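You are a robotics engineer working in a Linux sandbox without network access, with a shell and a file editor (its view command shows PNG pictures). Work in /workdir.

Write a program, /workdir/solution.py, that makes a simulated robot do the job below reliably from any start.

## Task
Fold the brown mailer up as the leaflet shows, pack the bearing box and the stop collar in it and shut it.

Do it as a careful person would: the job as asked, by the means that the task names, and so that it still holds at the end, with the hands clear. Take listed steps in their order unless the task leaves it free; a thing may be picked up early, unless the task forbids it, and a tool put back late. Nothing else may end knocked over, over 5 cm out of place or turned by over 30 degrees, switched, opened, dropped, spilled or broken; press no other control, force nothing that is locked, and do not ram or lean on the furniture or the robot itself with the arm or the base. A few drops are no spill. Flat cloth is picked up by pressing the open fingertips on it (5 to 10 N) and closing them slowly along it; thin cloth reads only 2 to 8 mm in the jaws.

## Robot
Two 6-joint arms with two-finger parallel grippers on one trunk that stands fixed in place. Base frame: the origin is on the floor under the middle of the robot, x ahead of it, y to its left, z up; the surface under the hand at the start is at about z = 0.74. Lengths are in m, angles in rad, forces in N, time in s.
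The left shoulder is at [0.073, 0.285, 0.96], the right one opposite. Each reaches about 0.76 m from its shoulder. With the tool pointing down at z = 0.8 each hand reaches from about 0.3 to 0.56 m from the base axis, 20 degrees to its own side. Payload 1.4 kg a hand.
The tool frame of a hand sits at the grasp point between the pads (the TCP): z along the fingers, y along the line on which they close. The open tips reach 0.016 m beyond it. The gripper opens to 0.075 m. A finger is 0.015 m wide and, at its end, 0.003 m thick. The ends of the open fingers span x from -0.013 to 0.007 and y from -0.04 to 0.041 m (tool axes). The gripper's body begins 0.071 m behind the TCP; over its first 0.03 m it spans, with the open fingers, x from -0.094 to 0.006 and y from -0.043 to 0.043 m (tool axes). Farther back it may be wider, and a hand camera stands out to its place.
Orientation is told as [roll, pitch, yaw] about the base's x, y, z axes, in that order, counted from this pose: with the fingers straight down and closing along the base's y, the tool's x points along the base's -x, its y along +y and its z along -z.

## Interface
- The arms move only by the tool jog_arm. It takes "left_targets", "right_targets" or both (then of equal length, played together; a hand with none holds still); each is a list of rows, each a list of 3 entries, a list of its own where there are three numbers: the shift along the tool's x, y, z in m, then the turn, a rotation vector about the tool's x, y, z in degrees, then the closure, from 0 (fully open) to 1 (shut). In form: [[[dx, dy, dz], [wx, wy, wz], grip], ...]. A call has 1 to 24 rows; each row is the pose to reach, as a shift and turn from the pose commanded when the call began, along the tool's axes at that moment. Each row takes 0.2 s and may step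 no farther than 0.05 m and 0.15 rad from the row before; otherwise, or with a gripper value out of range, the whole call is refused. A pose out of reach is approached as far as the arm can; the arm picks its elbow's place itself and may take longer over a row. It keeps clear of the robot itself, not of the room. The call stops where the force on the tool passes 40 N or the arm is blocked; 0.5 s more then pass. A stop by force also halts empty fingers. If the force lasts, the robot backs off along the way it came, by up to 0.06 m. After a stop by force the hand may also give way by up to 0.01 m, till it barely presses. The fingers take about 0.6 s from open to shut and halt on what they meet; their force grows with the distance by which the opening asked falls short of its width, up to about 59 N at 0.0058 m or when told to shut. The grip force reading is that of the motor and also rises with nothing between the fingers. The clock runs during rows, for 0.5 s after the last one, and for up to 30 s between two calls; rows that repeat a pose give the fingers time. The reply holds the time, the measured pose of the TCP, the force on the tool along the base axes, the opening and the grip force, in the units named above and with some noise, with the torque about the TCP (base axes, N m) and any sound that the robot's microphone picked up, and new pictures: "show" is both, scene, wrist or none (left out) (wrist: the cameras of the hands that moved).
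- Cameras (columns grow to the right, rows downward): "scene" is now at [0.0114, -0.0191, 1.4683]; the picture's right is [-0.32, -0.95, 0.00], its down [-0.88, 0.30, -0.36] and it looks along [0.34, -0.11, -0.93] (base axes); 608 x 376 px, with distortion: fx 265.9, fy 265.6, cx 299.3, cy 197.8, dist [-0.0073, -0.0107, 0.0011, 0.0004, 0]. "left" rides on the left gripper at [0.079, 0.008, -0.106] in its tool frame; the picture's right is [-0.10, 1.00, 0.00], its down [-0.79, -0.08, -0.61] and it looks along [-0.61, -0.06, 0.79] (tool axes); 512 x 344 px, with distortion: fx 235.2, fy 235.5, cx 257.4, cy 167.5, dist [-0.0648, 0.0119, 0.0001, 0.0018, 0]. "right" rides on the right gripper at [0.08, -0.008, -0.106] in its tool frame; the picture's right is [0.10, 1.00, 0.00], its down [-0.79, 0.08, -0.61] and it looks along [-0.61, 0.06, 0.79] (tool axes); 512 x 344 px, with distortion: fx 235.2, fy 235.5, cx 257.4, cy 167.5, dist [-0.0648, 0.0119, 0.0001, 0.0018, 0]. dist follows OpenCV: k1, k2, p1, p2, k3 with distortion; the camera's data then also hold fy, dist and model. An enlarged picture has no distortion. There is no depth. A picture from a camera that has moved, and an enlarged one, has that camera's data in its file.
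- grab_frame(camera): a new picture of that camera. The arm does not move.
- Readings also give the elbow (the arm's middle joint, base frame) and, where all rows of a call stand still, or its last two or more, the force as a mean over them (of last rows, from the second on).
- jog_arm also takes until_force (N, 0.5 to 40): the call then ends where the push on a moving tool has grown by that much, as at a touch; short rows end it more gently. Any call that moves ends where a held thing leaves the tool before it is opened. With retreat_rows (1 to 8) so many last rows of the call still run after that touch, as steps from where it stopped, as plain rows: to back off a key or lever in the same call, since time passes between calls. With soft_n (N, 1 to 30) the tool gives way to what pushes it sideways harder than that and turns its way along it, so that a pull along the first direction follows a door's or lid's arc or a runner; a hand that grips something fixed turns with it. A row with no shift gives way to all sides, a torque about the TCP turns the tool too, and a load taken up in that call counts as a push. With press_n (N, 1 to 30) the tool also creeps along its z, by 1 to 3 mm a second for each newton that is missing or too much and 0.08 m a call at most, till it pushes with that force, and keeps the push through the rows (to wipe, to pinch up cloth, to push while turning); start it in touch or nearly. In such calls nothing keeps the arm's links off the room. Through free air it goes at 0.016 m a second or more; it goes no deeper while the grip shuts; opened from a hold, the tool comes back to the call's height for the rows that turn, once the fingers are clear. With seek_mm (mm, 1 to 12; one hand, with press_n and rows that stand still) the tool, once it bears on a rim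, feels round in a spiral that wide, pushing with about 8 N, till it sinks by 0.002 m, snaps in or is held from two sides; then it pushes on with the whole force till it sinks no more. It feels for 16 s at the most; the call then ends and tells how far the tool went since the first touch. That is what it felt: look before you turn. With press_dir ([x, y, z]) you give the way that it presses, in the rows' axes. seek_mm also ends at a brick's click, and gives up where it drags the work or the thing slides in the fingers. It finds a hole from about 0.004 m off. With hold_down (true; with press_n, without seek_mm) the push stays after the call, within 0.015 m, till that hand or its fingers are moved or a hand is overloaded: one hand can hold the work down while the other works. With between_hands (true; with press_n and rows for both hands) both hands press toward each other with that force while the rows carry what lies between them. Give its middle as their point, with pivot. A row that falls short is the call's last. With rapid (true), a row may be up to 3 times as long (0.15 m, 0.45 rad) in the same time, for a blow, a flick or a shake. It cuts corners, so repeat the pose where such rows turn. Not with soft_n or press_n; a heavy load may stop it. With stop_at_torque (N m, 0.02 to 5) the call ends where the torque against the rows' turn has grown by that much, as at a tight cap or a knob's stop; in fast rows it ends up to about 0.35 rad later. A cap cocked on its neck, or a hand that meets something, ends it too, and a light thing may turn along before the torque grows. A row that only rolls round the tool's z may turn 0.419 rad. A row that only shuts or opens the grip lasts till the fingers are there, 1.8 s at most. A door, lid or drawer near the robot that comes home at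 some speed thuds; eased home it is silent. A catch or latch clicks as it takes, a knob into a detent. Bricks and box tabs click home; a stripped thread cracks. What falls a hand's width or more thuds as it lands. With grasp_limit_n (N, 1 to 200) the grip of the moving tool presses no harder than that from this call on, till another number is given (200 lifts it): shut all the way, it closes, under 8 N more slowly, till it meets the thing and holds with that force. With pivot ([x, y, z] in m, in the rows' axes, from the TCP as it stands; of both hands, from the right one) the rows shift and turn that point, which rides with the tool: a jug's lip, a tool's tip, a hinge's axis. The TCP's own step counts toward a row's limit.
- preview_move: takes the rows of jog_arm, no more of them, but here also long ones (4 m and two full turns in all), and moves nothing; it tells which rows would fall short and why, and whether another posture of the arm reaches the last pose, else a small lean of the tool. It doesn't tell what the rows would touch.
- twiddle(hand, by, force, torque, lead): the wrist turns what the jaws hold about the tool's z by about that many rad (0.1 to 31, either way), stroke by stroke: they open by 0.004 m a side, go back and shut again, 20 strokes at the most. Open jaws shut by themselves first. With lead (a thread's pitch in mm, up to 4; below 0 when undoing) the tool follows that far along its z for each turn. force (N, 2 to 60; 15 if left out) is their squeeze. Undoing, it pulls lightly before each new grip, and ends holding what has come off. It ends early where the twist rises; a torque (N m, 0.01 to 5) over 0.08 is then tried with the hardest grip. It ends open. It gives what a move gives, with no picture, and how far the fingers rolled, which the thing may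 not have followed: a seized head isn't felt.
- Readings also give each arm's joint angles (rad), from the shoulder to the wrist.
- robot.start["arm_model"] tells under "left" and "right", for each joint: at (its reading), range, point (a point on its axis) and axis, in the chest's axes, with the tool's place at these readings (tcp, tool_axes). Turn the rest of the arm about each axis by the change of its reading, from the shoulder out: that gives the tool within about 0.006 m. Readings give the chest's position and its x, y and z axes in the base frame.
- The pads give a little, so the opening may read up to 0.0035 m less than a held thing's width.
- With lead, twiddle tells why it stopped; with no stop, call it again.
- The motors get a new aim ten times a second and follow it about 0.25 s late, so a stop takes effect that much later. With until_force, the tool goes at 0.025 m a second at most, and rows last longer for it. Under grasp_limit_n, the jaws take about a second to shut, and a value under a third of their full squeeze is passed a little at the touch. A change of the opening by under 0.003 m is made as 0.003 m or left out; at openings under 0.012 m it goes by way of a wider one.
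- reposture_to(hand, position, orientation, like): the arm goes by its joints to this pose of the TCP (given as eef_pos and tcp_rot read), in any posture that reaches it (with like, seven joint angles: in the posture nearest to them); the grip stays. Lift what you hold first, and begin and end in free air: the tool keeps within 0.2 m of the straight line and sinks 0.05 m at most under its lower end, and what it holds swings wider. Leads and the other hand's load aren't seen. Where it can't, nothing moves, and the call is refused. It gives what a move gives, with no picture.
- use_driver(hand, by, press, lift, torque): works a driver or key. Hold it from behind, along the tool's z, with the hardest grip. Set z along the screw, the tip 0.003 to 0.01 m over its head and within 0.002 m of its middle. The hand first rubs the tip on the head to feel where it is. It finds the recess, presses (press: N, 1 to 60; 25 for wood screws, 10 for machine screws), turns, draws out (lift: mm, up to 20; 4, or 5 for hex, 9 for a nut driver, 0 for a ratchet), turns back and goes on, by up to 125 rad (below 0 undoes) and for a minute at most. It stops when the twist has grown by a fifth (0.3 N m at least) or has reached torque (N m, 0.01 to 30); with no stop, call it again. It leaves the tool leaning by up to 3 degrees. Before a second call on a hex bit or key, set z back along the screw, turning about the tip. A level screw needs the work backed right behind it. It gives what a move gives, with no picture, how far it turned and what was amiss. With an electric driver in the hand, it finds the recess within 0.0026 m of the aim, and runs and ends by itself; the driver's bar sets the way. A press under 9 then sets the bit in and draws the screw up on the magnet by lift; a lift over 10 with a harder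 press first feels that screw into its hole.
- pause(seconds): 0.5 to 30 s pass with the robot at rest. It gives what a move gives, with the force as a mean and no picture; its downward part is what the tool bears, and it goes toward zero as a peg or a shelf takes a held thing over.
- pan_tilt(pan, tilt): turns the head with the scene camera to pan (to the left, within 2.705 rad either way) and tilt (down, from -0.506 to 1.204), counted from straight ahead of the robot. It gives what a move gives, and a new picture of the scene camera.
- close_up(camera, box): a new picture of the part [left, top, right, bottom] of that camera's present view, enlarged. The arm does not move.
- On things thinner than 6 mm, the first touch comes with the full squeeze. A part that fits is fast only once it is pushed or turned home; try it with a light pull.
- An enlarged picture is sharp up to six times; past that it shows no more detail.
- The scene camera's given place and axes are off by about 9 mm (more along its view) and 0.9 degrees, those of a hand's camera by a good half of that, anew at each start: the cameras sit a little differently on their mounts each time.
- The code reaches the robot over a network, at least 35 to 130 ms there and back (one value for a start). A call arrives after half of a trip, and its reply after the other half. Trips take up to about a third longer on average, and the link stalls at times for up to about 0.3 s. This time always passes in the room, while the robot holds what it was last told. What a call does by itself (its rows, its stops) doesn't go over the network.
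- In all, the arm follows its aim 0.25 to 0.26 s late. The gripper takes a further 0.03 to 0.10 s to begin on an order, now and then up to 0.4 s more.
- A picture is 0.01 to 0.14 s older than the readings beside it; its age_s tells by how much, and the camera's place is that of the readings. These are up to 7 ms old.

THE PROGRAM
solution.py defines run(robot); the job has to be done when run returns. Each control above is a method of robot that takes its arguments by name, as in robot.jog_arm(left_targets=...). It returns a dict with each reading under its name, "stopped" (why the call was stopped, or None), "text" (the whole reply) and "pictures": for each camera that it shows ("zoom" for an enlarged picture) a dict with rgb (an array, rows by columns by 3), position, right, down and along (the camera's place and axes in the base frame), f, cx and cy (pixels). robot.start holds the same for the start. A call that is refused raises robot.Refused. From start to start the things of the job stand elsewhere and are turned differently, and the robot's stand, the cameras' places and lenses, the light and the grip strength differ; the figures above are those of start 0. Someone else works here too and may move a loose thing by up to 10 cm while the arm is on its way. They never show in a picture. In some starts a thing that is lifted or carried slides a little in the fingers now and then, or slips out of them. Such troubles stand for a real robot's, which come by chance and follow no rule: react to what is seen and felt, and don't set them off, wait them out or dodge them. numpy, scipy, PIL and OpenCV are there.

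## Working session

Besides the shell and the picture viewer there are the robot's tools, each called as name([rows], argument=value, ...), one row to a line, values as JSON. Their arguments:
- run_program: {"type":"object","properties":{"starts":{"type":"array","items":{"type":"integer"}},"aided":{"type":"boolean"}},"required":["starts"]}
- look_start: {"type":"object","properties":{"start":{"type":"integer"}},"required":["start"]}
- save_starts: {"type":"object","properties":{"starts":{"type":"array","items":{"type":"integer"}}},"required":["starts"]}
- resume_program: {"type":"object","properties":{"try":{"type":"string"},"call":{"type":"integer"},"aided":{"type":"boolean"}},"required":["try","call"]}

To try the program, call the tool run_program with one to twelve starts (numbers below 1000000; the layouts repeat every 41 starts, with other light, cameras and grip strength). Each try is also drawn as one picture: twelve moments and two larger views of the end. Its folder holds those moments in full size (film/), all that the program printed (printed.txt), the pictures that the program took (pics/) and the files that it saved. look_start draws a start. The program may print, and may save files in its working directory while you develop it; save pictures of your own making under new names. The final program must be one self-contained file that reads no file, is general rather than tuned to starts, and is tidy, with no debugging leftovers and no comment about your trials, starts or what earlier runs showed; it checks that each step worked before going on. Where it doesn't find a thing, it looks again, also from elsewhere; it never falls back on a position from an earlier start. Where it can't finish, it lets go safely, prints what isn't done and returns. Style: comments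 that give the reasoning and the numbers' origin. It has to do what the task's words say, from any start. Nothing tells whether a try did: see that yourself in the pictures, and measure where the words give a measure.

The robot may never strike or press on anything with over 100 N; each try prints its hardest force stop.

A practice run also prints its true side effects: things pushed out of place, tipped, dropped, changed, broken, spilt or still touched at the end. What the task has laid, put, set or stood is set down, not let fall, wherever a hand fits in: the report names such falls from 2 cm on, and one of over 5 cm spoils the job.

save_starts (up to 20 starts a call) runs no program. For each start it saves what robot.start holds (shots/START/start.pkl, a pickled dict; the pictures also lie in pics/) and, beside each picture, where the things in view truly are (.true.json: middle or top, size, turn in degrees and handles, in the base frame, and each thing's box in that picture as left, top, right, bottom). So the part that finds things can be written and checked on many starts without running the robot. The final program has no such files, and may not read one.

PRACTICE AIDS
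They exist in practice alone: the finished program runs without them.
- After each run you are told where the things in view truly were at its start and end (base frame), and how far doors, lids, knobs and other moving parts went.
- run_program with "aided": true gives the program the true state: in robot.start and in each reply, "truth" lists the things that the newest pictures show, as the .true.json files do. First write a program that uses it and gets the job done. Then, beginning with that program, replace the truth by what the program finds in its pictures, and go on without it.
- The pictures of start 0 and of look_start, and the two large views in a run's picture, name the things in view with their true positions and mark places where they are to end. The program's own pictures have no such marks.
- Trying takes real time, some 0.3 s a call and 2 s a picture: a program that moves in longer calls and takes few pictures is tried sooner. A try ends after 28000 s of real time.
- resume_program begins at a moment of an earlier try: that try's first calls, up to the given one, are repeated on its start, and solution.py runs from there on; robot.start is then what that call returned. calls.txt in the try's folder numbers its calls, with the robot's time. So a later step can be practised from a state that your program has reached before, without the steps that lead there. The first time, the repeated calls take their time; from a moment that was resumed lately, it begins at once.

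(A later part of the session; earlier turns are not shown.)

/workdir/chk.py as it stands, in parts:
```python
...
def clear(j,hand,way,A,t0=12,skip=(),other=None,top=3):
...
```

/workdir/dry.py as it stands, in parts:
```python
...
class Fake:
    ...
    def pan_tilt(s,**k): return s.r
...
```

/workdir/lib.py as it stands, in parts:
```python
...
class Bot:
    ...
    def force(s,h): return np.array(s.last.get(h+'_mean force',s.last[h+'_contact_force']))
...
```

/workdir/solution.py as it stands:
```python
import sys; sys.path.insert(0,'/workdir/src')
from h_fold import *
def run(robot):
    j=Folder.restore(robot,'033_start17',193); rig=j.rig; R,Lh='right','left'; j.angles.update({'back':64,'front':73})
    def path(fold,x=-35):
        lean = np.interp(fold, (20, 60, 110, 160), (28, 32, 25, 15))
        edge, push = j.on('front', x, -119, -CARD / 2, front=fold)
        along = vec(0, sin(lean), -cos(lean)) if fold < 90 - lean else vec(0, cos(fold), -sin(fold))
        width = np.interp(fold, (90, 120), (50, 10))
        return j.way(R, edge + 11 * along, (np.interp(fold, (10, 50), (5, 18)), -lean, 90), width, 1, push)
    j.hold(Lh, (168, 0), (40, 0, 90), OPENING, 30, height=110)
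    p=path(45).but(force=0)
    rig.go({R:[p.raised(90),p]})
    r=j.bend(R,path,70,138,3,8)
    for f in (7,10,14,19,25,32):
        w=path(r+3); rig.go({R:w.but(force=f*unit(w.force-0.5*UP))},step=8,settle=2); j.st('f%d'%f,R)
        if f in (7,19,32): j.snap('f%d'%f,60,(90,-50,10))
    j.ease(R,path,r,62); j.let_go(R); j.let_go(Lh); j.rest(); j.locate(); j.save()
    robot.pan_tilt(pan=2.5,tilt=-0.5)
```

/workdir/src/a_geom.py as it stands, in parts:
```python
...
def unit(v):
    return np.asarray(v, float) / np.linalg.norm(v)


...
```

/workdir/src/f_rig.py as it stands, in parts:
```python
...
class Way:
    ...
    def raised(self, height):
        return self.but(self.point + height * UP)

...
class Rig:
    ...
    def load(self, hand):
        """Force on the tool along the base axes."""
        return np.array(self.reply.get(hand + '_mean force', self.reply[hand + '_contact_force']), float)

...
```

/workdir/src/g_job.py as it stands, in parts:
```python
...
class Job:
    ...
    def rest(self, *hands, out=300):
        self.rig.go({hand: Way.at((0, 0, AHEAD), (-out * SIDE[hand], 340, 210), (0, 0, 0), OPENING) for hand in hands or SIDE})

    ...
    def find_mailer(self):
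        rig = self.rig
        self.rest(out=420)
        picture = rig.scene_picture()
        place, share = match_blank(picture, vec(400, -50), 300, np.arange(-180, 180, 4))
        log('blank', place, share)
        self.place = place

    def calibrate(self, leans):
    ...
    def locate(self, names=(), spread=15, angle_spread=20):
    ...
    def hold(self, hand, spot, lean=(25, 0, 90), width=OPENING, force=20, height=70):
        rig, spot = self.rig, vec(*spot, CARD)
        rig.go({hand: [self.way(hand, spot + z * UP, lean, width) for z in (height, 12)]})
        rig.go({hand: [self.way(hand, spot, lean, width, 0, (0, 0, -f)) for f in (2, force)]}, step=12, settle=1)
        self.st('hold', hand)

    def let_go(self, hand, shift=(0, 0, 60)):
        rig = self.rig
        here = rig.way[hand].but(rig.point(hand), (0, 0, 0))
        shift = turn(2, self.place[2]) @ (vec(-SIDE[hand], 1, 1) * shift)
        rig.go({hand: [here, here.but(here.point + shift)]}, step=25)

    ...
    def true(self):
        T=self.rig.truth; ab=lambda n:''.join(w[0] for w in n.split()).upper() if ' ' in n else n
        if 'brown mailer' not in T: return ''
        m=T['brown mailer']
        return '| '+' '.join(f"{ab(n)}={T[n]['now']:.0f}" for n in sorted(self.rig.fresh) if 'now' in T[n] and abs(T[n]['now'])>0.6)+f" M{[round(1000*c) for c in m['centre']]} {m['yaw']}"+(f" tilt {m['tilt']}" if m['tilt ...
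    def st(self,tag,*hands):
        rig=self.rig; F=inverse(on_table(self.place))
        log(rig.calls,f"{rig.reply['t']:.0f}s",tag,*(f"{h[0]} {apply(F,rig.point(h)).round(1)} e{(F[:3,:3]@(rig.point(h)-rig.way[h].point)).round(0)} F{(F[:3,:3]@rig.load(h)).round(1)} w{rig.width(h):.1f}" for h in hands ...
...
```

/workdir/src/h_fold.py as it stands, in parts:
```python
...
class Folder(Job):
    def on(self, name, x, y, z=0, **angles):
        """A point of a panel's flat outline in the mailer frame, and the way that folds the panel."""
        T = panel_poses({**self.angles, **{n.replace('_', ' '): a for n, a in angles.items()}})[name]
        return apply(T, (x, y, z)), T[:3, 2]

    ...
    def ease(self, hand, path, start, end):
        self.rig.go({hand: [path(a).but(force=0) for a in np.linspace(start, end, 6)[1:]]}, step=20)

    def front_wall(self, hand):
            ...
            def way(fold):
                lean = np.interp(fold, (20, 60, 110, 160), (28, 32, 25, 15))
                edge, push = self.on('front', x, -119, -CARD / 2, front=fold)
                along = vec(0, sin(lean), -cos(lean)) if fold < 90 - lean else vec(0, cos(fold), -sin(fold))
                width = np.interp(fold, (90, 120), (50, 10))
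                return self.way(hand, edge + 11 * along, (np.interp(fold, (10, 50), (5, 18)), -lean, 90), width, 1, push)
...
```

```bash
cd /workdir
python3 - <<E
import json,numpy as np
for s in range(20):
    T={t['name']:t for t in json.load(open(f'shots/{s}/pics/000_scene.true.json'))['things']}
    m=T['brown mailer']; c=np.array(m['centre'][:2])*1000; y=np.radians(m['yaw']); R=np.array([[np.cos(y),np.sin(y)],[-np.sin(y),np.cos(y)]])
    f=lambda n:(R@(np.array(T[n]['centre'][:2])*1000-c)).round() if n in T else None
    print(s,c.round(),m['yaw'],f('bearing box'),f('stop collar'))
E
```

```text
0 [360. -95.] -21.0 [-233.  228.] [  35. -317.]
1 [280. -18.] -105.0 [-319.  -37.] [283. 263.]
2 [293. -71.] -122.0 [-244. -153.] [263. 221.]
3 [406.  12.] -102.0 [-291.   65.] [268.   1.]
4 [ 382. -137.] 38.0 [258. 302.] [-272. -148.]
5 [248.  18.] -114.0 [-287. -181.] [339. 266.]
6 [464. -56.] -77.0 [-236.  153.] [358.  73.]
7 [ 308. -181.] -106.0 [-381. -187.] [253. 237.]
8 [ 380. -196.] -69.0 [-382.  158.] [241.  90.]
9 [342.  16.] -96.0 [-237.   76.] [204. 135.]
10 [ 396. -187.] -63.0 [-332.  154.] [ 242. -107.]
11 [ 365. -149.] -114.0 [-336.    3.] [258.  95.]
12 [ 314. -164.] -148.0 [ -69. -228.] [218. 228.]
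13 [474. -40.] -48.0 [-277.  156.] [ 194. -117.]
14 [541. -15.] 137.0 [262. -77.] [-105.  344.]
15 [ 259. -116.] -60.0 [-177.  163.] [ 202. -135.]
16 [481.  15.] -65.0 [-270.  180.] [ 222. -110.]
17 [416. -52.] -105.0 [-295.   43.] [152. 157.]
18 [400. -54.] -75.0 [-261.  151.] [ 285. -121.]
19 [452.  17.] -118.0 [-292. -238.] [273. 257.]
```

```bash
cd /workdir && cat runs/030_start17/solution.py; cat src/e_bench.py src/dev.py
```

```text
import sys; sys.path.insert(0,'/workdir/src')
from g_job import *
def run(robot):
    j=Job.restore(robot,'021_start17',79); rig=j.rig; R,Lh='right','left'
    if not hasattr(j,'dry'):
        j.stand_aside(); rig.bench=Bench(rig.scene_picture(),j.place)
        for it in j.items: log(j.see(it,rig.overview))
        j.rest()
        for it,h in zip(j.items,(Lh,R)): j.park(it,h,vec(430,500*SIDE[h])); j.rest(h)
    j.slide(vec(345,-50,-95),{R:(146,63,225),Lh:(-146,-63,45)}); j.rest(); j.locate(); j.save()
    j.peel(R,(134.5,186),0,28,25); j.st('peeled',R)
    on=lambda th,x,y,z=-CARD/2,w=18: apply(panel_poses({'back':th,'right wing':w})['right wing'],(x,y,z))
    nr=lambda th: panel_poses({'back':th})['back'][:3,2]
    W=lambda p,lean,F=(0,0,0): j.way(R,p,lean,0,0,F)
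    rig.go({R:W((160,180,70),(50,-10,0))})
    j.hold(Lh,(0,-5),(25,0,90),50,20)
    rig.go({R:[W((150,180,20),(55,-10,0)),W((145,180,2),(55,-10,0)),W((118,180,2),(55,-10,0))]},step=20); j.st('under',R); j.snap('under')
    def push(th): 
        k=[0,15,35,60,90,115,136]
        return W(on(th,114,180,-4),[np.interp(th,k,v) for v in ([55,62,70,70,52,40,40],[-10,-10,-10,0,10,10,10],[0]*7)],1.5*nr(th))
    for th in (10,20,35,50,65,80):
        rig.go({R:push(th)},step=15,settle=1); j.st(f'th {th}',R)
    j.snap('80')
    rig.go({R:[push(th).but(force=0) for th in (65,50,35)]},step=25); j.st('back',R)
    j.let_go(Lh,(30,0,110)); j.hold(Lh,(200,0),(25,0,90),65,24,height=110)
    for th in (50,65,80,95,110,120,130,140,145):
        rig.go({R:push(th)},step=15,settle=1); j.st(f'th {th}',R)
    j.snap('140')
    rig.go({R:[push(th).but(force=0) for th in (130,115,100,85,68)]},step=25); j.st('back',R)
    j.let_go(R,(70,0,20)); j.let_go(Lh); j.rest(); j.angles.update({'back':75,'right wing':11}); j.locate(['back']); j.snap('end'); j.save()
from e_calib import *  #DEV


# ---------------------------------------------------------------- the bench and the goods

def opened(mask, size):
    return cv2.morphologyEx(mask.astype(np.uint8), cv2.MORPH_OPEN, np.ones((size, size), np.uint8))


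def largest_hull(mask, whole=False):
    """The convex hull of the largest patch of a mask, or of the whole of it, as a mask."""
    hull = np.zeros(mask.shape, np.uint8)
    patches, _ = cv2.findContours(mask, cv2.RETR_EXTERNAL, cv2.CHAIN_APPROX_SIMPLE)
    if patches:
        cv2.fillConvexPoly(hull, cv2.convexHull(np.vstack(patches) if whole else max(patches, key=cv2.contourArea)), 1)
    return hull


class Bench:
    """Maps of how far each spot lies inside the bench top and away from the leaflet.

    The top is the large dark patch round the blank. Floor and wall are over twice as bright,
    and the leaflet, which stands within the top's outline, is four times as bright."""

    def __init__(self, picture, place):
        self.grid = Grid((0, -900), (1100, 900), 4)
        rgb, seen = picture.from_above(self.grid, 0)
        blank = self.grid.distance(self.grid.fill(footprint(place, {})))
        light = rgb.sum(-1) / np.median(rgb.sum(-1)[seen & (blank > 20) & (blank < 80)])
        slope = np.hypot(*np.gradient(np.log(cv2.GaussianBlur(light, (0, 0), 1) + 0.05)))
        even = seen & (light < 1.7) & (slope < 0.045)       # floor in shadow is dark too, but beyond a step
        top = largest_hull(opened(even | (blank < 20), 13))         # legs and rails are under 52 mm thick
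        top = largest_hull(top & (even | (blank < 0)), True)
        self.inside = -self.grid.distance(top)
        leaflet = largest_hull(opened(seen & (light > 2.8) & (blank > 8) & (self.inside > 8), 3))
        self.from_leaflet = self.grid.distance(leaflet)

    def margin(self, points):
        return self.grid.lookup(self.inside, points)

    def leaflet_gap(self, points):
        return self.grid.lookup(self.from_leaflet, points)


class Item:
    """One of the two goods: its shape, its tint in a picture and where it was last seen."""

    def __init__(self, name, rim, height, tint, squeeze):
        self.name, self.tint, self.squeeze = name, tint, squeeze
        self.corners = np.array([(x, y, z) for x, y in rim for z in (0, height)], float)
        self.height, self.width = height, 2 * self.corners[:, 0].max()
        self.round = len(rim) > 4
        self.place = None

    def tinted(self, rgb):
        """Half the item's own warmth keeps clear of both card and bench."""
        return warmth(rgb) / self.tint > 0.55

    def spot(self, picture, bench, around=None, reach=130):
        """Rough place of the patch that has the item's tint and about its size, or None."""
        grid = Grid((100, -700), (800, 700), 3) if around is None else Grid(around[:2] - reach, around[:2] + reach, 2)
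        rgb, seen = picture.from_above(grid, 0.7 * self.height)
        likely = (bench.leaflet_gap(grid.points) > 0) & (bench.margin(grid.points) > -70)
        mask = opened(self.tinted(rgb) & seen & likely.reshape(grid.shape), 2)
        _, _, boxes, middles = cv2.connectedComponentsWithStats(cv2.dilate(mask, np.ones((3, 3), np.uint8)))
        fitting = [(box[4], k) for k, box in enumerate(boxes) if k and
                   box[4] * grid.step ** 2 > 300 and max(box[2:4]) * grid.step < 2 * self.width]
        return grid.point(middles[max(fitting)[1]][::-1]) if fitting else None

    def fit(self, picture, spot, floor=0):
        """Exact place of the item near spot, or None if the patch there has not its outline.

        The patch's extent in 36 directions is compared with that of the item's shape; directions
        in which the robot or the picture's edge cuts it off are left out."""
        def shape(place):
            return picture.project(apply(on_table(place), self.corners + floor * UP))

        near = np.zeros(picture.size, np.uint8)
        region = picture.project(block((-60, 60), (-60, 60), (0, self.height)) + (*spot[:2], TABLE))
        cv2.fillConvexPoly(near, cv2.convexHull(region.astype(np.int32)), 1)
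        rgb = cv2.GaussianBlur(picture.rgb, (0, 0), 1)
        own = self.tinted(rgb) & (near > 0) & (picture.hidden == 0)
        if own.sum() < 40:
            return None
        if not self.round:      # half of the box's top is a white label, twice as bright as its blue
            white = (rgb.min(-1) > 0.95 * np.median(rgb[own].max(-1))) & (abs(warmth(rgb)) < 0.07)
            own |= white & (near > 0) & (picture.hidden == 0)
        pixels = np.argwhere(largest_hull(opened(own, 2)))[:, ::-1].astype(float)
        if len(pixels) < 40:
            return None
        ways = np.array([(cos(a), sin(a)) for a in range(0, 360, 10)])
        extent, ends = (pixels @ ways.T).max(0), pixels[(pixels @ ways.T).argmax(0)]
        free = np.all([picture.lookup(picture.hidden, ends + 3 * way, 1) == 0 for way in ways[::4]], 0)
        if free.sum() < 14:
            return None
        scale = np.ptp(shape((*spot[:2], 0)) @ ways.T, axis=0).min() / self.width      # pixels to the mm

        def misfit(place):
            return ((shape(place) @ ways.T).max(0) - extent)[free] / scale

        best = min((least_squares(misfit, (*spot[:2], yaw), loss='soft_l1', max_nfev=25)
                    for yaw in ((0,) if self.round else (0, 30, 60))), key=lambda result: result.cost)
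        miss = np.percentile(abs(best.fun), 80)
        log('  item', self.name, best.x.round(1), 'miss', round(miss, 1), free.sum())  #DEV
        return best.x if miss < 2 + 1.5 / scale else None


def goods():
    """Sizes as measured in pictures. The carton is gripped gently, the heavy brass ring firmly."""
    return [Item('bearing box', [(27, 27), (-27, 27), (-27, -27), (27, -27)], 18, -0.33, 14),
            Item('stop collar', arc(0, 0, 22, 0, 345, 24), 17, 0.45, 25)]
import numpy as np
np.set_printoptions(precision=2,suppress=True,linewidth=200,legacy='1.25')
_f=None; ECHO=False
def log(*a):
    global _f
    if ECHO: print(*a); return
    if _f is None: _f=open('log.txt','a')
    print(*a,file=_f,flush=True)
```

```bash
cd /workdir && cat > solution.py <<'E'
import sys; sys.path.insert(0,'/workdir/src')
from h_fold import *
def run(robot):
    j=Folder(robot); rig=j.rig; R,Lh='right','left'
    try:
        j.find_mailer(); j.calibrate([((10,-10,0),110),((35,0,20),75),((15,-20,85),100),((20,-15,-40),90)]); j.rest(); j.locate()
        def path(fold,x=-35):
            lean = np.interp(fold, (20, 60, 110, 160), (28, 32, 25, 15))
            edge, push = j.on('front', x, -119, -CARD / 2, front=fold)
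            along = vec(0, sin(lean), -cos(lean)) if fold < 90 - lean else vec(0, cos(fold), -sin(fold))
            width = np.interp(fold, (90, 120), (50, 10))
            return j.way(R, edge + 11 * along, (np.interp(fold, (10, 50), (5, 18)), -lean, 90), width, 1, push)
        j.front_wall(R); j.st('REST 138',R)
        j.hold(Lh, (168, 0), (40, 0, 90), OPENING, 30, height=110)
        p=path(45).but(force=0)
        rig.go({R:[p.raised(90),p]})
        for f in (14,22,32):
            rig.go({R:[path(a).but(force=2*path(a).force) for a in (60,80,100,120,134)]},step=14,settle=1)
            w=path(140); rig.go({R:[w.but(force=k*unit(w.force-0.5*UP)) for k in (6,f)]},step=6,settle=2); j.st('f%d'%f,R)
            j.ease(R,path,138,55); j.st('REST',R)
        j.let_go(R); j.let_go(Lh); j.rest()
    except Exception as e:
        import traceback; log(traceback.format_exc())
    robot.pan_tilt(pan=2.5,tilt=-0.5)
E
python3 -c "import ast;ast.parse(open('solution.py').read())"
```

```text
(no output)
```

run_program(starts=[3,6,18], aided=true)

```text
start 3: the program ran to its end; ended at 150 s after 75 calls; force stops 0; side effects: none; picture: runs/040_start3/film.png
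truly, at the start (base frame, m): brown mailer middle [0.406, 0.012, 0.741], turned -102.0 degrees; bearing box middle [0.53, 0.283, 0.749], turned -60.0 degrees; brown mailer inside top [0.41, 0.011, 0.743], turned -102.0 degrees; stop collar middle [0.351, -0.25, 0.748], turned -42.0 degrees; brown mailer right front ear middle [0.298, -0.082, 0.741], turned to -0.0 degrees (shut 90.0, open 0.0); brown mailer left front ear middle [0.345, 0.143, 0.741], turned to -0.0 degrees (shut 90.0, open 0.0); brown mailer right wall top middle [0.373, -0.144, 0.741], turned to 0.0 degrees (shut 90.0, open 0.0); brown mailer right outer wall middle [0.38, -0.11, 0.741], turned to -0.0 degrees (shut 90.0, open 0.0); brown mailer front wall middle [0.32, 0.03, 0.741], turned to 0.0 degrees (shut 90.0, open 0.0); brown mailer right inner wall middle [0.366, -0.178, 0.741], turned to 0.0 degrees (shut 90.0, open 0.0); brown mailer left outer wall middle [0.432, 0.135, 0.741], turned to -0.0 degrees (shut 90.0, open 0.0); brown mailer left wall top middle [0.439, 0.169, 0.741], turned to 0.0 degrees (shut 90.0, open 0.0); brown mailer right back ear middle [0.467, -0.118, 0.741], turned to 0.0 degrees (shut 90.0, open 0.0); brown mailer left inner wall middle [0.446, 0.202, 0.741], turned to 0.0 degrees (shut 90.0, open 0.0); brown mailer left back ear middle [0.515, 0.107, 0.741], turned to 0.0 degrees (shut 90.0, open 0.0); brown mailer back wall middle [0.492, -0.006, 0.741], turned to -0.0 degrees (shut 90.0, open 0.0)
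truly, at the end (base frame, m): brown mailer middle [0.404, 0.012, 0.742], turned -102.0 degrees; bearing box middle [0.53, 0.283, 0.749], turned -60.0 degrees; brown mailer inside top [0.408, 0.011, 0.743], turned -102.0 degrees; stop collar middle [0.351, -0.25, 0.748], turned -42.0 degrees; brown mailer right inner wall middle [0.365, -0.178, 0.742], turned to -0.0 degrees (shut 90.0, open 0.0); brown mailer left front ear middle [0.364, 0.137, 0.771], turned to -17.1 degrees (shut 90.0, open 0.0); brown mailer left inner wall middle [0.444, 0.202, 0.742], turned to 0.5 degrees (shut 90.0, open 0.0); brown mailer right wall top middle [0.372, -0.145, 0.742], turned to 0.0 degrees (shut 90.0, open 0.0); brown mailer left wall top middle [0.437, 0.168, 0.742], turned to -0.5 degrees (shut 90.0, open 0.0); brown mailer right front ear middle [0.318, -0.086, 0.771], turned to -17.1 degrees (shut 90.0, open 0.0); brown mailer right outer wall middle [0.379, -0.111, 0.742], turned to 0.0 degrees (shut 90.0, open 0.0); brown mailer left outer wall middle [0.43, 0.134, 0.742], turned to 0.0 degrees (shut 90.0, open 0.0); brown mailer right back ear middle [0.466, -0.119, 0.742], turned to 0.3 degrees (shut 90.0, open 0.0); brown mailer front wall middle [0.348, 0.024, 0.773], turned to 88.3 degrees (shut 90.0, open 0.0); brown mailer left back ear middle [0.513, 0.107, 0.742], turned to 0.0 degrees (shut 90.0, open 0.0); brown mailer right lid wing middle [0.554, -0.127, 0.742], turned to 0.4 degrees (shut 90.0, open 0.0)
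truly, parts that move: brown mailer right front ear turns from 90 (shut) to 0 (open) degrees: -0 at the start, -34.8 to -0 on the way, -17.1 at the end; brown mailer left front ear turns from 90 (shut) to 0 (open) degrees: -0 at the start, -34.8 to -0 on the way, -17.1 at the end; brown mailer right wall top turns from 90 (shut) to 0 (open) degrees: 0 at the start, 0 to 0 on the way, 0 at the end; brown mailer right outer wall turns from 90 (shut) to 0 (open) degrees: -0 at the start, -0 to 0.3 on the way, 0 at the end; brown mailer front wall turns from 90 (shut) to 0 (open) degrees: 0 at the start, 0 to 151.3 on the way, 88.3 at the end; brown mailer right inner wall turns from 90 (shut) to 0 (open) degrees: 0 at the start, 0 to 0 on the way, -0 at the end; brown mailer left outer wall turns from 90 (shut) to 0 (open) degrees: -0 at the start, -0.8 to -0 on the way, 0 at the end; brown mailer left wall top turns from 90 (shut) to 0 (open) degrees: 0 at the start, -0.6 to 0.2 on the way, -0.5 at the end

start 6: the program ran to its end; ended at 144 s after 70 calls; force stops 0; side effects: none; picture: runs/040_start6/film.png
truly, at the start (base frame, m): brown mailer middle [0.464, -0.056, 0.741], turned -77.0 degrees; bearing box middle [0.56, 0.208, 0.749], turned 81.0 degrees; brown mailer inside top [0.468, -0.055, 0.743], turned -77.0 degrees; stop collar middle [0.616, -0.388, 0.748], turned -83.0 degrees; brown mailer front wall middle [0.379, -0.077, 0.741], turned to 0.0 degrees (shut 90.0, open 0.0); brown mailer right front ear middle [0.406, -0.188, 0.741], turned to -0.0 degrees (shut 90.0, open 0.0); brown mailer right outer wall middle [0.493, -0.178, 0.741], turned to -0.0 degrees (shut 90.0, open 0.0); brown mailer left front ear middle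 [0.353, 0.036, 0.741], turned to -0.0 degrees (shut 90.0, open 0.0); brown mailer right wall top middle [0.501, -0.212, 0.741], turned to 0.0 degrees (shut 90.0, open 0.0); brown mailer right inner wall middle [0.509, -0.245, 0.741], turned to 0.0 degrees (shut 90.0, open 0.0); brown mailer left outer wall middle [0.435, 0.065, 0.741], turned to -0.0 degrees (shut 90.0, open 0.0); brown mailer left inner wall middle [0.419, 0.133, 0.741], turned to 0.0 degrees (shut 90.0, open 0.0); brown mailer right back ear middle [0.575, -0.148, 0.741], turned to 0.0 degrees (shut 90.0, open 0.0); brown mailer back wall middle [0.55, -0.036, 0.741], turned to -0.0 degrees (shut 90.0, open 0.0); brown mailer left wall top middle [0.427, 0.099, 0.741], turned to 0.0 degrees (shut 90.0, open 0.0); brown mailer left back ear middle [0.522, 0.076, 0.741], turned to 0.0 degrees (shut 90.0, open 0.0)
truly, at the end (base frame, m): brown mailer middle [0.458, -0.058, 0.742], turned -77.0 degrees; bearing box middle [0.56, 0.208, 0.749], turned 81.0 degrees; brown mailer inside top [0.462, -0.057, 0.743], turned -77.0 degrees; stop collar middle [0.616, -0.388, 0.748], turned -83.0 degrees; brown mailer right front ear middle [0.399, -0.189, 0.742], turned to 0.0 degrees (shut 90.0, open 0.0); brown mailer right inner wall middle [0.5, -0.248, 0.742], turned to -0.0 degrees (shut 90.0, open 0.0); brown mailer right wall top middle [0.493, -0.214, 0.742], turned to -0.0 degrees (shut 90.0, open 0.0); brown mailer right outer wall middle [0.485, -0.18, 0.742], turned to 0.0 degrees (shut 90.0, open 0.0); brown mailer left inner wall middle [0.416, 0.131, 0.742], turned to 0.4 degrees (shut 90.0, open 0.0); brown mailer front wall middle [0.373, -0.077, 0.742], turned to 0.0 degrees (shut 90.0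, open 0.0); brown mailer left wall top middle [0.423, 0.098, 0.742], turned to -0.4 degrees (shut 90.0, open 0.0); brown mailer left outer wall middle [0.431, 0.064, 0.742], turned to 0.0 degrees (shut 90.0, open 0.0); brown mailer left front ear middle [0.349, 0.035, 0.742], turned to 0.0 degrees (shut 90.0, open 0.0); brown mailer right back ear middle [0.568, -0.152, 0.742], turned to 0.0 degrees (shut 90.0, open 0.0); brown mailer left back ear middle [0.518, 0.073, 0.742], turned to 0.0 degrees (shut 90.0, open 0.0); brown mailer back wall middle [0.544, -0.039, 0.742], turned to -0.0 degrees (shut 90.0, open 0.0)
truly, parts that move: brown mailer front wall turns from 90 (shut) to 0 (open) degrees: 0 at the start, 0 to 0 on the way, 0 at the end; brown mailer right front ear turns from 90 (shut) to 0 (open) degrees: -0 at the start, -0 to -0 on the way, 0 at the end; brown mailer right outer wall turns from 90 (shut) to 0 (open) degrees: -0 at the start, -0 to -0 on the way, 0 at the end; brown mailer left front ear turns from 90 (shut) to 0 (open) degrees: -0 at the start, -0 to -0 on the way, 0 at the end; brown mailer right wall top turns from 90 (shut) to 0 (open) degrees: 0 at the start, 0 to 0 on the way, -0 at the end; brown mailer right inner wall turns from 90 (shut) to 0 (open) degrees: 0 at the start, 0 to 0 on the way, -0 at the end; brown mailer left outer wall turns from 90 (shut) to 0 (open) degrees: -0 at the start, -0 to -0 on the way, 0 at the end; brown mailer left inner wall turns from 90 (shut) to 0 (open) degrees: 0 at the start, 0 to 0.5 on the way, 0.4 at the end

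start 18: the program ran to its end; ended at 150 s after 73 calls; force stops 0; side effects: none; picture: runs/040_start18/film.png
truly, at the start (base frame, m): brown mailer middle [0.4, -0.054, 0.741], turned -75.0 degrees; bearing box middle [0.478, 0.237, 0.749], turned 67.0 degrees; brown mailer inside top [0.404, -0.053, 0.743], turned -75.0 degrees; stop collar middle [0.357, -0.361, 0.748], turned 18.0 degrees; brown mailer left wall top middle [0.359, 0.1, 0.741], turned to 0.0 degrees (shut 90.0, open 0.0); brown mailer left outer wall middle [0.368, 0.067, 0.741], turned to -0.0 degrees (shut 90.0, open 0.0); brown mailer left inner wall middle [0.35, 0.133, 0.741], turned to 0.0 degrees (shut 90.0, open 0.0); brown mailer left front ear middle [0.287, 0.034, 0.741], turned to -0.0 degrees (shut 90.0, open 0.0); brown mailer left back ear middle [0.454, 0.08, 0.741], turned to 0.0 degrees (shut 90.0, open 0.0); brown mailer front wall middle [0.316, -0.077, 0.741], turned to 0.0 degrees (shut 90.0, open 0.0); brown mailer right front ear middle [0.347, -0.188, 0.741], turned to -0.0 degrees (shut 90.0, open 0.0); brown mailer back wall middle [0.485, -0.031, 0.741], turned to -0.0 degrees (shut 90.0, open 0.0); brown mailer left lid wing middle [0.542, 0.093, 0.741], turned to 0.0 degrees (shut 90.0, open 0.0); brown mailer right outer wall middle [0.433, -0.175, 0.741], turned to -0.0 degrees (shut 90.0, open 0.0); brown mailer right wall top middle [0.442, -0.208, 0.741], turned to 0.0 degrees (shut 90.0, open 0.0); brown mailer right inner wall middle [0.451, -0.241, 0.741], turned to 0.0 degrees (shut 90.0, open 0.0)
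truly, at the end (base frame, m): brown mailer middle [0.407, -0.054, 0.742], turned -71.0 degrees; bearing box middle [0.478, 0.237, 0.749], turned 67.0 degrees; brown mailer inside top [0.41, -0.053, 0.743], turned -71.0 degrees; stop collar middle [0.357, -0.361, 0.748], turned 18.0 degrees; brown mailer right front ear middle [0.385, -0.183, 0.771], turned to -7.4 degrees (shut 90.0, open 0.0); brown mailer right inner wall middle [0.471, -0.238, 0.742], turned to -0.0 degrees (shut 90.0, open 0.0); brown mailer right wall top middle [0.459, -0.205, 0.742], turned to 0.0 degrees (shut 90.0, open 0.0); brown mailer right outer wall middle [0.448, -0.172, 0.742], turned to 0.0 degrees (shut 90.0, open 0.0); brown mailer left inner wall middle [0.342, 0.129, 0.742], turned to 0.3 degrees (shut 90.0, open 0.0); brown mailer front wall middle [0.35, -0.074, 0.773], turned to 84.4 degrees (shut 90.0, open 0.0); brown mailer left wall top middle [0.354, 0.096, 0.742], turned to -0.3 degrees (shut 90.0, open 0.0); brown mailer left outer wall middle [0.365, 0.064, 0.742], turned to 0.0 degrees (shut 90.0, open 0.0); brown mailer left front ear middle [0.31, 0.033, 0.771], turned to -7.4 degrees (shut 90.0, open 0.0); brown mailer left back ear middle [0.45, 0.083, 0.742], turned to 0.0 degrees (shut 90.0, open 0.0); brown mailer right back ear middle [0.526, -0.134, 0.742], turned to 0.4 degrees (shut 90.0, open 0.0); brown mailer left lid wing middle [0.537, 0.103, 0.742], turned to 0.0 degrees (shut 90.0, open 0.0)
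truly, parts that move: brown mailer left wall top turns from 90 (shut) to 0 (open) degrees: 0 at the start, -0.5 to 0.8 on the way, -0.3 at the end; brown mailer left outer wall turns from 90 (shut) to 0 (open) degrees: -0 at the start, -2.4 to -0 on the way, 0 at the end; brown mailer left inner wall turns from 90 (shut) to 0 (open) degrees: 0 at the start, 0 to 1.2 on the way, 0.3 at the end; brown mailer left front ear turns from 90 (shut) to 0 (open) degrees: -0 at the start, -20.3 to -0 on the way, -7.4 at the end; brown mailer left back ear turns from 90 (shut) to 0 (open) degrees: 0 at the start, 0 to 0 on the way, 0 at the end; brown mailer front wall turns from 90 (shut) to 0 (open) degrees: 0 at the start, 0 to 146.9 on the way, 84.4 at the end; brown mailer right front ear turns from 90 (shut) to 0 (open) degrees: -0 at the start, -20.3 to -0 on the way, -7.4 at the end; brown mailer back wall turns from 90 (shut) to 0 (open) degrees: -0 at the start, -0.1 to -0 on the way, -0 at the end
```

```bash
cd /workdir && X='^\[|^ ?\[|bend [2-9]. |bend 1[0-2]' ./rr 40 3 | cut -c1-175
```

```text
/workdir/runs/040_start18/
blank [412 -58 -76] 1.0206774320598662
sight None 235 0.94
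sight left 52 0.38
sight left 51 0.39
sight left 159 0.9
 fingers 3 [2.4 2.5 0.9 -0.1 0.1 -0]
sight left 21 0.29
sight right 126 0.98
 fingers 12 [2.1 1.2 0.5 -0 0.1 -0]
sight right 121 0.92
 fingers 11 [0.4 3.9 -0 -0 -0 -0]
sight right 144 0.91
 fingers 22 [2.4 4.1 -5.1 -0.1 0.1 0]
sight right 100 0.85
 fingers 22 [1.3 6 -6.7 0.1 0.2 0.1]
calibrated 16.5500794416896 [398.25 -52.4 -74.92] 
locate [398.1 -52.4 -74.9] moved [-0.1 -0 -0] 236 0.93 | M[400, -54, 741] -75.0
25 45s down r [56.8 -51.3 5.2] e[2 -2 0] F[-0.6 7.1 26.4] w74.3 | M[400, -54, 741] -75.0
26 46s closed r [58.4 -62.9 1.8] e[3 -14 -3] F[-0.7 1.7 26.2] w61.6 | M[397, -55, 742] -75.0
27 50s tilted r [59.8 -58.8 3.9] e[5 -10 -1] F[-0.9 0 23.6] w41.9 | FW=3 M[397, -55, 742] -75.0
locate [394.3 -53.5 -75.3] moved [1.4 0.4 -0.4] 225 0.89 | FW=3 M[396, -55, 742] -75.0
33 64s hold l [-55 -6.6 -1.6] e[-0 -5 -5] F[3 1.1 26.4] w54.1 | FW=3 M[396, -55, 741] -75.0
NEAR 34 {'shelf right': 8}
34 69s under r [56.6 -121.5 2.5] e[2 -6 -1] F[0.6 -1.3 0.3] w49.9 | FW=4 M[396, -55, 741] -75.0
35 70s bend 15 f3.0 r [57 -121.2 8.9] e[2 -11 -5] F[-0.3 -2.9 -2.2] w50.4 | FW=11 M[396, -55, 741] -75.0
43 86s hold l [-167.1 -11 -0.5] e[1 -11 -3] F[3.6 -1.3 26] w74.7 | FW=35 M[403, -52, 742] -72.0
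NEAR 44 {'shelf right': 11}
54 100s bend 139 f4.3 r [-36.3 -15 40.1] e[-1 1 6] F[1.1 -4.2 5.3] w10.3 | FW=138 LFE=-3 RFE=-3 M[404, -52, 742] -71.0
57 106s REST 138 r [-33.6 -83.7 101.9] e[1 -2 -3] F[1.1 0.8 -0.1] w49.9 | FW=71 LFE=-1 RFE=-1 M[405, -53, 742] -71.0
59 112s hold l [-166.8 -8 0.1] e[1 -8 -3] F[3.1 0.5 25.7] w75.0 | FW=71 LFE=-1 RFE=-1 M[405, -53, 742] -71.0
62 120s f14 r [-39.5 -10.3 40] e[-4 8 4] F[-1.2 -4.5 9.3] w10.6 | FW=140 LFE=-7 RFE=-7 M[405, -53, 741] -71.0
63 121s REST r [-34.8 -86.7 41.7] e[0 1 -1] F[-0.5 1.3 -0.8] w50.4 | FW=78 LFE=-1 RFE=-1 M[405, -53, 742] -71.0
65 128s f22 r [-38.8 -8.1 37.5] e[-4 10 2] F[-0.8 -7.2 15.2] w10.6 | FW=144 LFE=-13 RFE=-13 M[405, -53, 741] -71.0
66 130s REST r [-35 -87 42.8] e[0 1 0] F[-0.1 1.1 -0.4] w50.1 | FW=82 LFE=-2 RFE=-2 M[405, -53, 742] -71.0
68 137s f32 r [-40 -5.9 35.4] e[-5 12 -0] F[-1.5 -10.3 21.3] w10.1 | FW=147 LFE=-20 RFE=-20 M[405, -53, 741] -71.0
69 139s REST r [-34.6 -88.3 41] e[0 -0 -1] F[0.2 0.5 0.2] w49.7 | FW=84 LFE=-7 RFE=-7 M[405, -53, 742] -71.0
/workdir/runs/040_start3/
blank [432 6 -104] 0.9769382391590014
sight None 238 0.94
sight left 118 0.98
 fingers 18 [-0.5 -2.4 -5.5 0.1 0 0.2]
sight left 123 0.98
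 fingers 18 [-0.9 -1.9 -6.1 0 0 0]
sight left 147 0.91
 fingers 24 [-1.2 -3.7 -6.6 -0 0.2 -0]
sight left 128 0.92
 fingers 24 [-1.9 -2.6 -5.5 -0.3 0.3 0]
sight right 124 0.94
 fingers 19 [2.9 -2.8 0.4 0.1 0.1 -0.2]
sight right 131 0.93
 fingers 18 [2.5 -3.5 0.2 0.2 0.1 -0.4]
sight right 165 0.95
 fingers 19 [2.4 -4.4 -0.6 0.2 0.2 -0.3]
sight right 98 0.94
 fingers 21 [3.1 -4.2 0.4 -0 0.2 -0.3]
calibrated 36.088177393398595 [407.78 6.38 -102.77] 
locate [407.7 6.4 -102.8] moved [-0.1 0 0] 236 0.94 | M[406, 12, 741] -102.0
25 43s down r [57.2 -51.3 3] e[2 -2 -2] F[-0.8 6.7 26.6] w74.5 | M[406, 12, 742] -102.0
26 45s closed r [60.1 -56.4 0.2] e[5 -7 -5] F[-0.5 3.1 24.8] w66.3 | M[404, 12, 742] -102.0
27 48s tilted r [59.7 -57.1 5.1] e[5 -8 0] F[-1.7 -0.8 25.5] w62.8 | FW=32 M[404, 12, 741] -102.0
locate [405.5 6.2 -102.9] moved [1.4 -1 -0.1] 190 0.76 | FW=10 M[404, 12, 742] -102.0
33 61s hold l [-58.6 -8.5 2.7] e[-4 -7 -0] F[0.1 -2.1 28.3] w55.8 | FW=10 M[404, 12, 741] -102.0
NEAR 34 {'shelf right': 1}
34 65s under r [56.6 -117.6 5.4] e[2 -2 2] F[1.6 -0.3 0.6] w50.0 | FW=10 M[404, 12, 741] -102.0
44 81s hold l [-165.9 -8.1 6.3] e[2 -8 3] F[1.4 -3.8 32.7] w75.0 | FW=41 M[404, 12, 742] -102.0
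59 102s REST 138 r [-34.2 -82.3 100.7] e[1 -1 -5] F[0.2 0.1 0] w49.8 | FW=68 M[404, 12, 742] -102.0
61 107s hold l [-166.5 -2.5 7] e[1 -2 4] F[0.8 1.2 32.1] w75.0 | FW=68 M[404, 12, 742] -102.0
64 115s f14 r [-38.7 -13.6 38.3] e[-4 4 3] F[-0.9 -4 11.4] w12.0 | FW=140 LFE=-6 RFE=-6 M[404, 12, 742] -102.0
65 118s REST r [-36.4 -86.3 44] e[-1 2 2] F[-0.5 0.1 0.6] w49.5 | FW=78 LFE=-1 RFE=-1 M[404, 12, 742] -102.0
67 126s f22 r [-37.7 -9.4 35.7] e[-3 9 -0] F[-1.7 -6.1 15.4] w10.3 | FW=146 LFE=-19 RFE=-19 M[404, 12, 741] -102.0
68 128s REST r [-33.2 -87.9 41.3] e[2 -0 -1] F[-1 0.4 0.4] w50.0 | FW=84 LFE=-6 RFE=-6 M[404, 12, 742] -102.0
70 137s f32 r [-37.9 -6.7 30.5] e[-3 11 -5] F[-2.3 -9.2 22.6] w9.7 | FW=151 LFE=-35 RFE=-35 M[404, 12, 741] -102.0
71 140s REST r [-33.5 -88 41.9] e[1 -0 -1] F[-0.8 0.7 0.2] w49.8 | FW=88 LFE=-17 RFE=-17 M[404, 12, 742] -102.0
/workdir/runs/040_start6/
blank [472 -66 -76] 1.048247341473021
sight None 232 0.93
sight left 146 0.96
 fingers 6 [1.4 3.2 0.7 -0.1 0 -0]
sight left 123 0.89
 fingers 0 [0.3 0.3 0.1 -0 -0 -0]
sight left 131 0.92
 fingers 5 [2.6 1.8 0.9 -0.1 0 -0]
sight left 81 0.89
 fingers 23 [-3.2 6.4 6.7 -0.4 -0.4 -0.1]
sight right 176 0.98
 fingers 19 [-3.8 1.7 -0.1 0.1 -0.1 -0.1]
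sight right 141 0.92
 fingers 17 [-3.9 1.4 -0 0.1 -0.2 -0.2]
sight right 146 0.91
 fingers 21 [-3.5 0.6 0.4 0.3 -0.1 -0.3]
sight right 123 0.97
 fingers 22 [-4.2 2 1.6 0.1 -0 -0.4]
calibrated 27.36626299127828 [466.74 -63.67 -77.54] 
locate [466.8 -63.8 -77.6] moved [0.1 -0.1 -0] 235 0.94 | M[464, -56, 741] -77.0
25 44s down r [58.1 -49.8 4.8] e[3 -1 -0] F[0.3 6.8 27] w74.2 | M[464, -56, 741] -77.0
26 46s closed r [59.6 -63.1 0.1] e[5 -14 -5] F[-0.3 2.2 25.3] w59.6 | M[460, -58, 742] -77.0
27 50s tilted r [58.5 -47.9 -1.7] e[3 1 -7] F[0.1 3.7 22.7] w18.1 | M[459, -58, 742] -77.0
REACH 29 right 0.6 [21 53 66 87 -22 -81]
locate [460.4 -65.3 -78.3] moved [-2.7 -0.7 -0.8] 232 0.93 | M[458, -58, 742] -77.0
33 64s hold l [-60.3 -0.5 3.3] e[-5 1 0] F[-0 -0.2 29] w53.8 | M[458, -58, 741] -77.0
34 68s under r [53.8 -118.1 4.3] e[-1 -2 1] F[0.2 -2.3 3.7] w49.6 | M[458, -58, 741] -77.0
42 83s hold l [-172.8 -9.5 4.3] e[-5 -10 1] F[-1.8 -5.8 35.2] w74.3 | M[458, -58, 742] -77.0
50 94s bend 131 f0.2 r [-35.5 -22.7 42.6] e[-1 -0 2] F[0.3 -0.7 0] w10.1 | M[458, -58, 742] -77.0
51 95s bend 141 f0.5 r [-35.7 -17.1 34.8] e[-1 -1 2] F[-0.5 -1 0.2] w10.1 | M[458, -58, 742] -77.0
54 100s REST 138 r [-35.4 -83 100.4] e[1 -1 -5] F[-0.1 -0.1 -0.9] w50.3 | M[458, -58, 742] -77.0
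56 106s hold l [-174 -7.2 4.7] e[-6 -7 2] F[-0.9 -2.6 33.4] w74.5 | M[458, -58, 742] -77.0
59 114s f14 r [-20.9 -19.5 12.8] e[14 -1 -23] F[-0.3 0.2 0.2] w9.0 | M[458, -58, 742] -77.0
60 116s REST r [-34.7 -85.7 43.1] e[0 2 1] F[-1.6 2.2 -1.2] w50.1 | M[458, -58, 742] -77.0
62 122s f22 r [-15.5 -20.8 5.9] e[20 -3 -30] F[-0.5 -1.7 3.1] w10.1 | M[458, -58, 742] -77.0
63 124s REST r [-35.8 -85.5 42.1] e[-1 2 -0] F[-1.4 1 0] w49.6 | M[458, -58, 742] -77.0
65 132s f32 r [-14.9 -21.4 5.7] e[20 -3 -30] F[-0.9 -7 14.1] w9.4 | M[458, -58, 741] -77.0
66 134s REST r [-33.8 -85.6 41.4] e[1 2 -1] F[-0.4 0.2 -0.4] w49.8 | M[458, -58, 742] -77.0
28.04:23
```

```bash
cd /workdir
cat > p3.py <<'E'
from chk import *
j=load('031_start17',148); print(j.place)
for th,yf in ((100,186),(115,186),(124,160),(130,135),(136,108),(150,108)):
    j.angles={'right wing':22,'back':th,'lid':4}
    best=[]
    for lean in ((46,14,0),(40,10,0),(35,5,0),(30,8,30),(25,10,45),(20,10,70),(15,10,90),(15,20,80)):
        p,n=j.on('lid' if yf>120 else 'back',62,yf,-3)
        print(th,yf,clear(j,'right',j.way('right',p,lean),j.angles,t0=20))
E
python3 p3.py
```

```text
[333.67 -44.3  -95.39]
100 186 [ 62  32 129] [46 14  0] lid=2@22 RW=3@22 tuck=19@35 | tab=132 ik=36
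100 186 [ 62  32 129] [40 10  0] lid=2@22 RW=2@22 tuck=15@42 | tab=143 ik=39
100 186 [ 62  32 129] [35  5  0] lid=1@22 RW=2@25 tuck=11@42 | tab=149 ik=43
100 186 [ 62  32 129] [30  8 30] lid=1@22 RW=6@22 tuck=7@49 | tab=159 ik=35
100 186 [ 62  32 129] [25 10 45] tuck=2@91 lid=2@22 RW=8@23 | tab=163 ik=29
100 186 [ 62  32 129] [20 10 70] tuck=0@91 lid=2@22 RW=7@35 | tab=168 ik=27
100 186 [ 62  32 129] [15 10 90] tuck=-1@88 lid=4@21 RW=8@35 | tab=170 ik=25
100 186 [ 62  32 129] [15 20 80] lid=7@21 tuck=7@91 RW=11@22 | tab=164 ik=11
115 186 [ 62   0 118] [46 14  0] lid=5@22 RW=5@22 tuck=26@29 | tab=121 ik=39
115 186 [ 62   0 118] [40 10  0] lid=5@22 RW=5@22 tuck=23@35 | tab=132 ik=45
115 186 [ 62   0 118] [35  5  0] lid=4@22 RW=5@22 tuck=19@35 | tab=138 ik=49
115 186 [ 62   0 118] [30  8 30] lid=7@22 RW=9@22 tuck=18@35 | tab=148 ik=41
115 186 [ 62   0 118] [25 10 45] lid=7@22 RW=12@23 tuck=18@35 | tab=152 ik=36
115 186 [ 62   0 118] [20 10 70] lid=7@22 RW=11@22 tuck=16@91 | tab=158 ik=33
115 186 [ 62   0 118] [15 10 90] lid=8@21 RW=12@22 tuck=15@91 | tab=160 ik=30
115 186 [ 62   0 118] [15 20 80] lid=11@21 RW=15@22 tuck=24@35 | tab=154 ik=18
124 160 [62 -1 87] [46 14  0] RW=7@22 lid=7@22 back=36@23 | tab=90 ik=39
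124 160 [62 -1 87] [40 10  0] lid=7@22 RW=7@22 | tab=102 ik=46
124 160 [62 -1 87] [35  5  0] lid=7@22 RW=7@22 tuck=38@138 | tab=108 ik=53
124 160 [62 -1 87] [30  8 30] lid=10@22 RW=11@22 tuck=37@64 | tab=118 ik=48
124 160 [62 -1 87] [25 10 45] lid=10@22 RW=14@22 tuck=35@64 | tab=121 ik=42
124 160 [62 -1 87] [20 10 70] lid=10@22 RW=13@22 tuck=29@91 | tab=127 ik=40
124 160 [62 -1 87] [15 10 90] lid=11@21 RW=14@22 tuck=28@91 | tab=129 ik=37
124 160 [62 -1 87] [15 20 80] lid=14@21 RW=17@22 | tab=123 ik=24
130 135 [62  7 63] [46 14  0] lid=8@22 RW=8@22 back=18@23 | tab=66 ik=39
130 135 [62  7 63] [40 10  0] lid=8@22 RW=8@22 back=20@23 | tab=77 ik=46
130 135 [62  7 63] [35  5  0] lid=8@22 RW=8@22 back=22@23 | tab=83 ik=53
130 135 [62  7 63] [30  8 30] lid=11@22 RW=12@22 back=27@23 | tab=93 ik=52
130 135 [62  7 63] [25 10 45] lid=12@22 RW=15@22 back=28@23 | tab=97 ik=46
130 135 [62  7 63] [20 10 70] lid=12@22 RW=15@22 back=30@21 | tab=103 ik=43
130 135 [62  7 63] [15 10 90] lid=13@21 RW=15@22 back=31@21 | tab=104 ik=41
130 135 [62  7 63] [15 20 80] lid=15@21 RW=18@22 back=28@23 | tab=98 ik=27
136 108 [62 22 39] [46 14  0] back=8@22 lid=8@22 RW=10@22 | tab=42 ik=39
136 108 [62 22 39] [40 10  0] lid=8@22 back=9@22 RW=10@22 | tab=54 ik=46
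136 108 [62 22 39] [35  5  0] lid=8@22 RW=9@22 back=9@22 | tab=59 ik=52
136 108 [62 22 39] [30  8 30] back=12@22 lid=12@22 RW=13@22 | tab=70 ik=54
136 108 [62 22 39] [25 10 45] lid=13@22 back=14@22 RW=16@23 | tab=73 ik=48
136 108 [62 22 39] [20 10 70] lid=13@22 back=14@21 RW=16@22 | tab=79 ik=46
136 108 [62 22 39] [15 10 90] lid=13@21 back=14@23 RW=16@22 | tab=81 ik=44
136 108 [62 22 39] [15 20 80] lid=16@21 back=16@21 RW=19@22 | tab=75 ik=29
150 108 [62 13 30] [46 14  0] back=10@21 lid=11@22 RW=13@22 | tab=33 ik=39
150 108 [62 13 30] [40 10  0] back=11@22 lid=11@22 RW=13@22 | tab=44 ik=46
150 108 [62 13 30] [35  5  0] lid=11@22 back=11@21 RW=12@22 | tab=50 ik=52
150 108 [62 13 30] [30  8 30] back=14@22 lid=14@22 RW=16@22 | tab=60 ik=56
150 108 [62 13 30] [25 10 45] back=16@22 lid=16@22 RW=19@23 | tab=64 ik=51
150 108 [62 13 30] [20 10 70] lid=16@21 back=16@21 RW=19@22 | tab=69 ik=49
150 108 [62 13 30] [15 10 90] lid=16@23 back=16@23 RW=19@22 | tab=71 ik=46
150 108 [62 13 30] [15 20 80] back=18@21 lid=18@21 RW=22@22 | tab=65 ik=32
```

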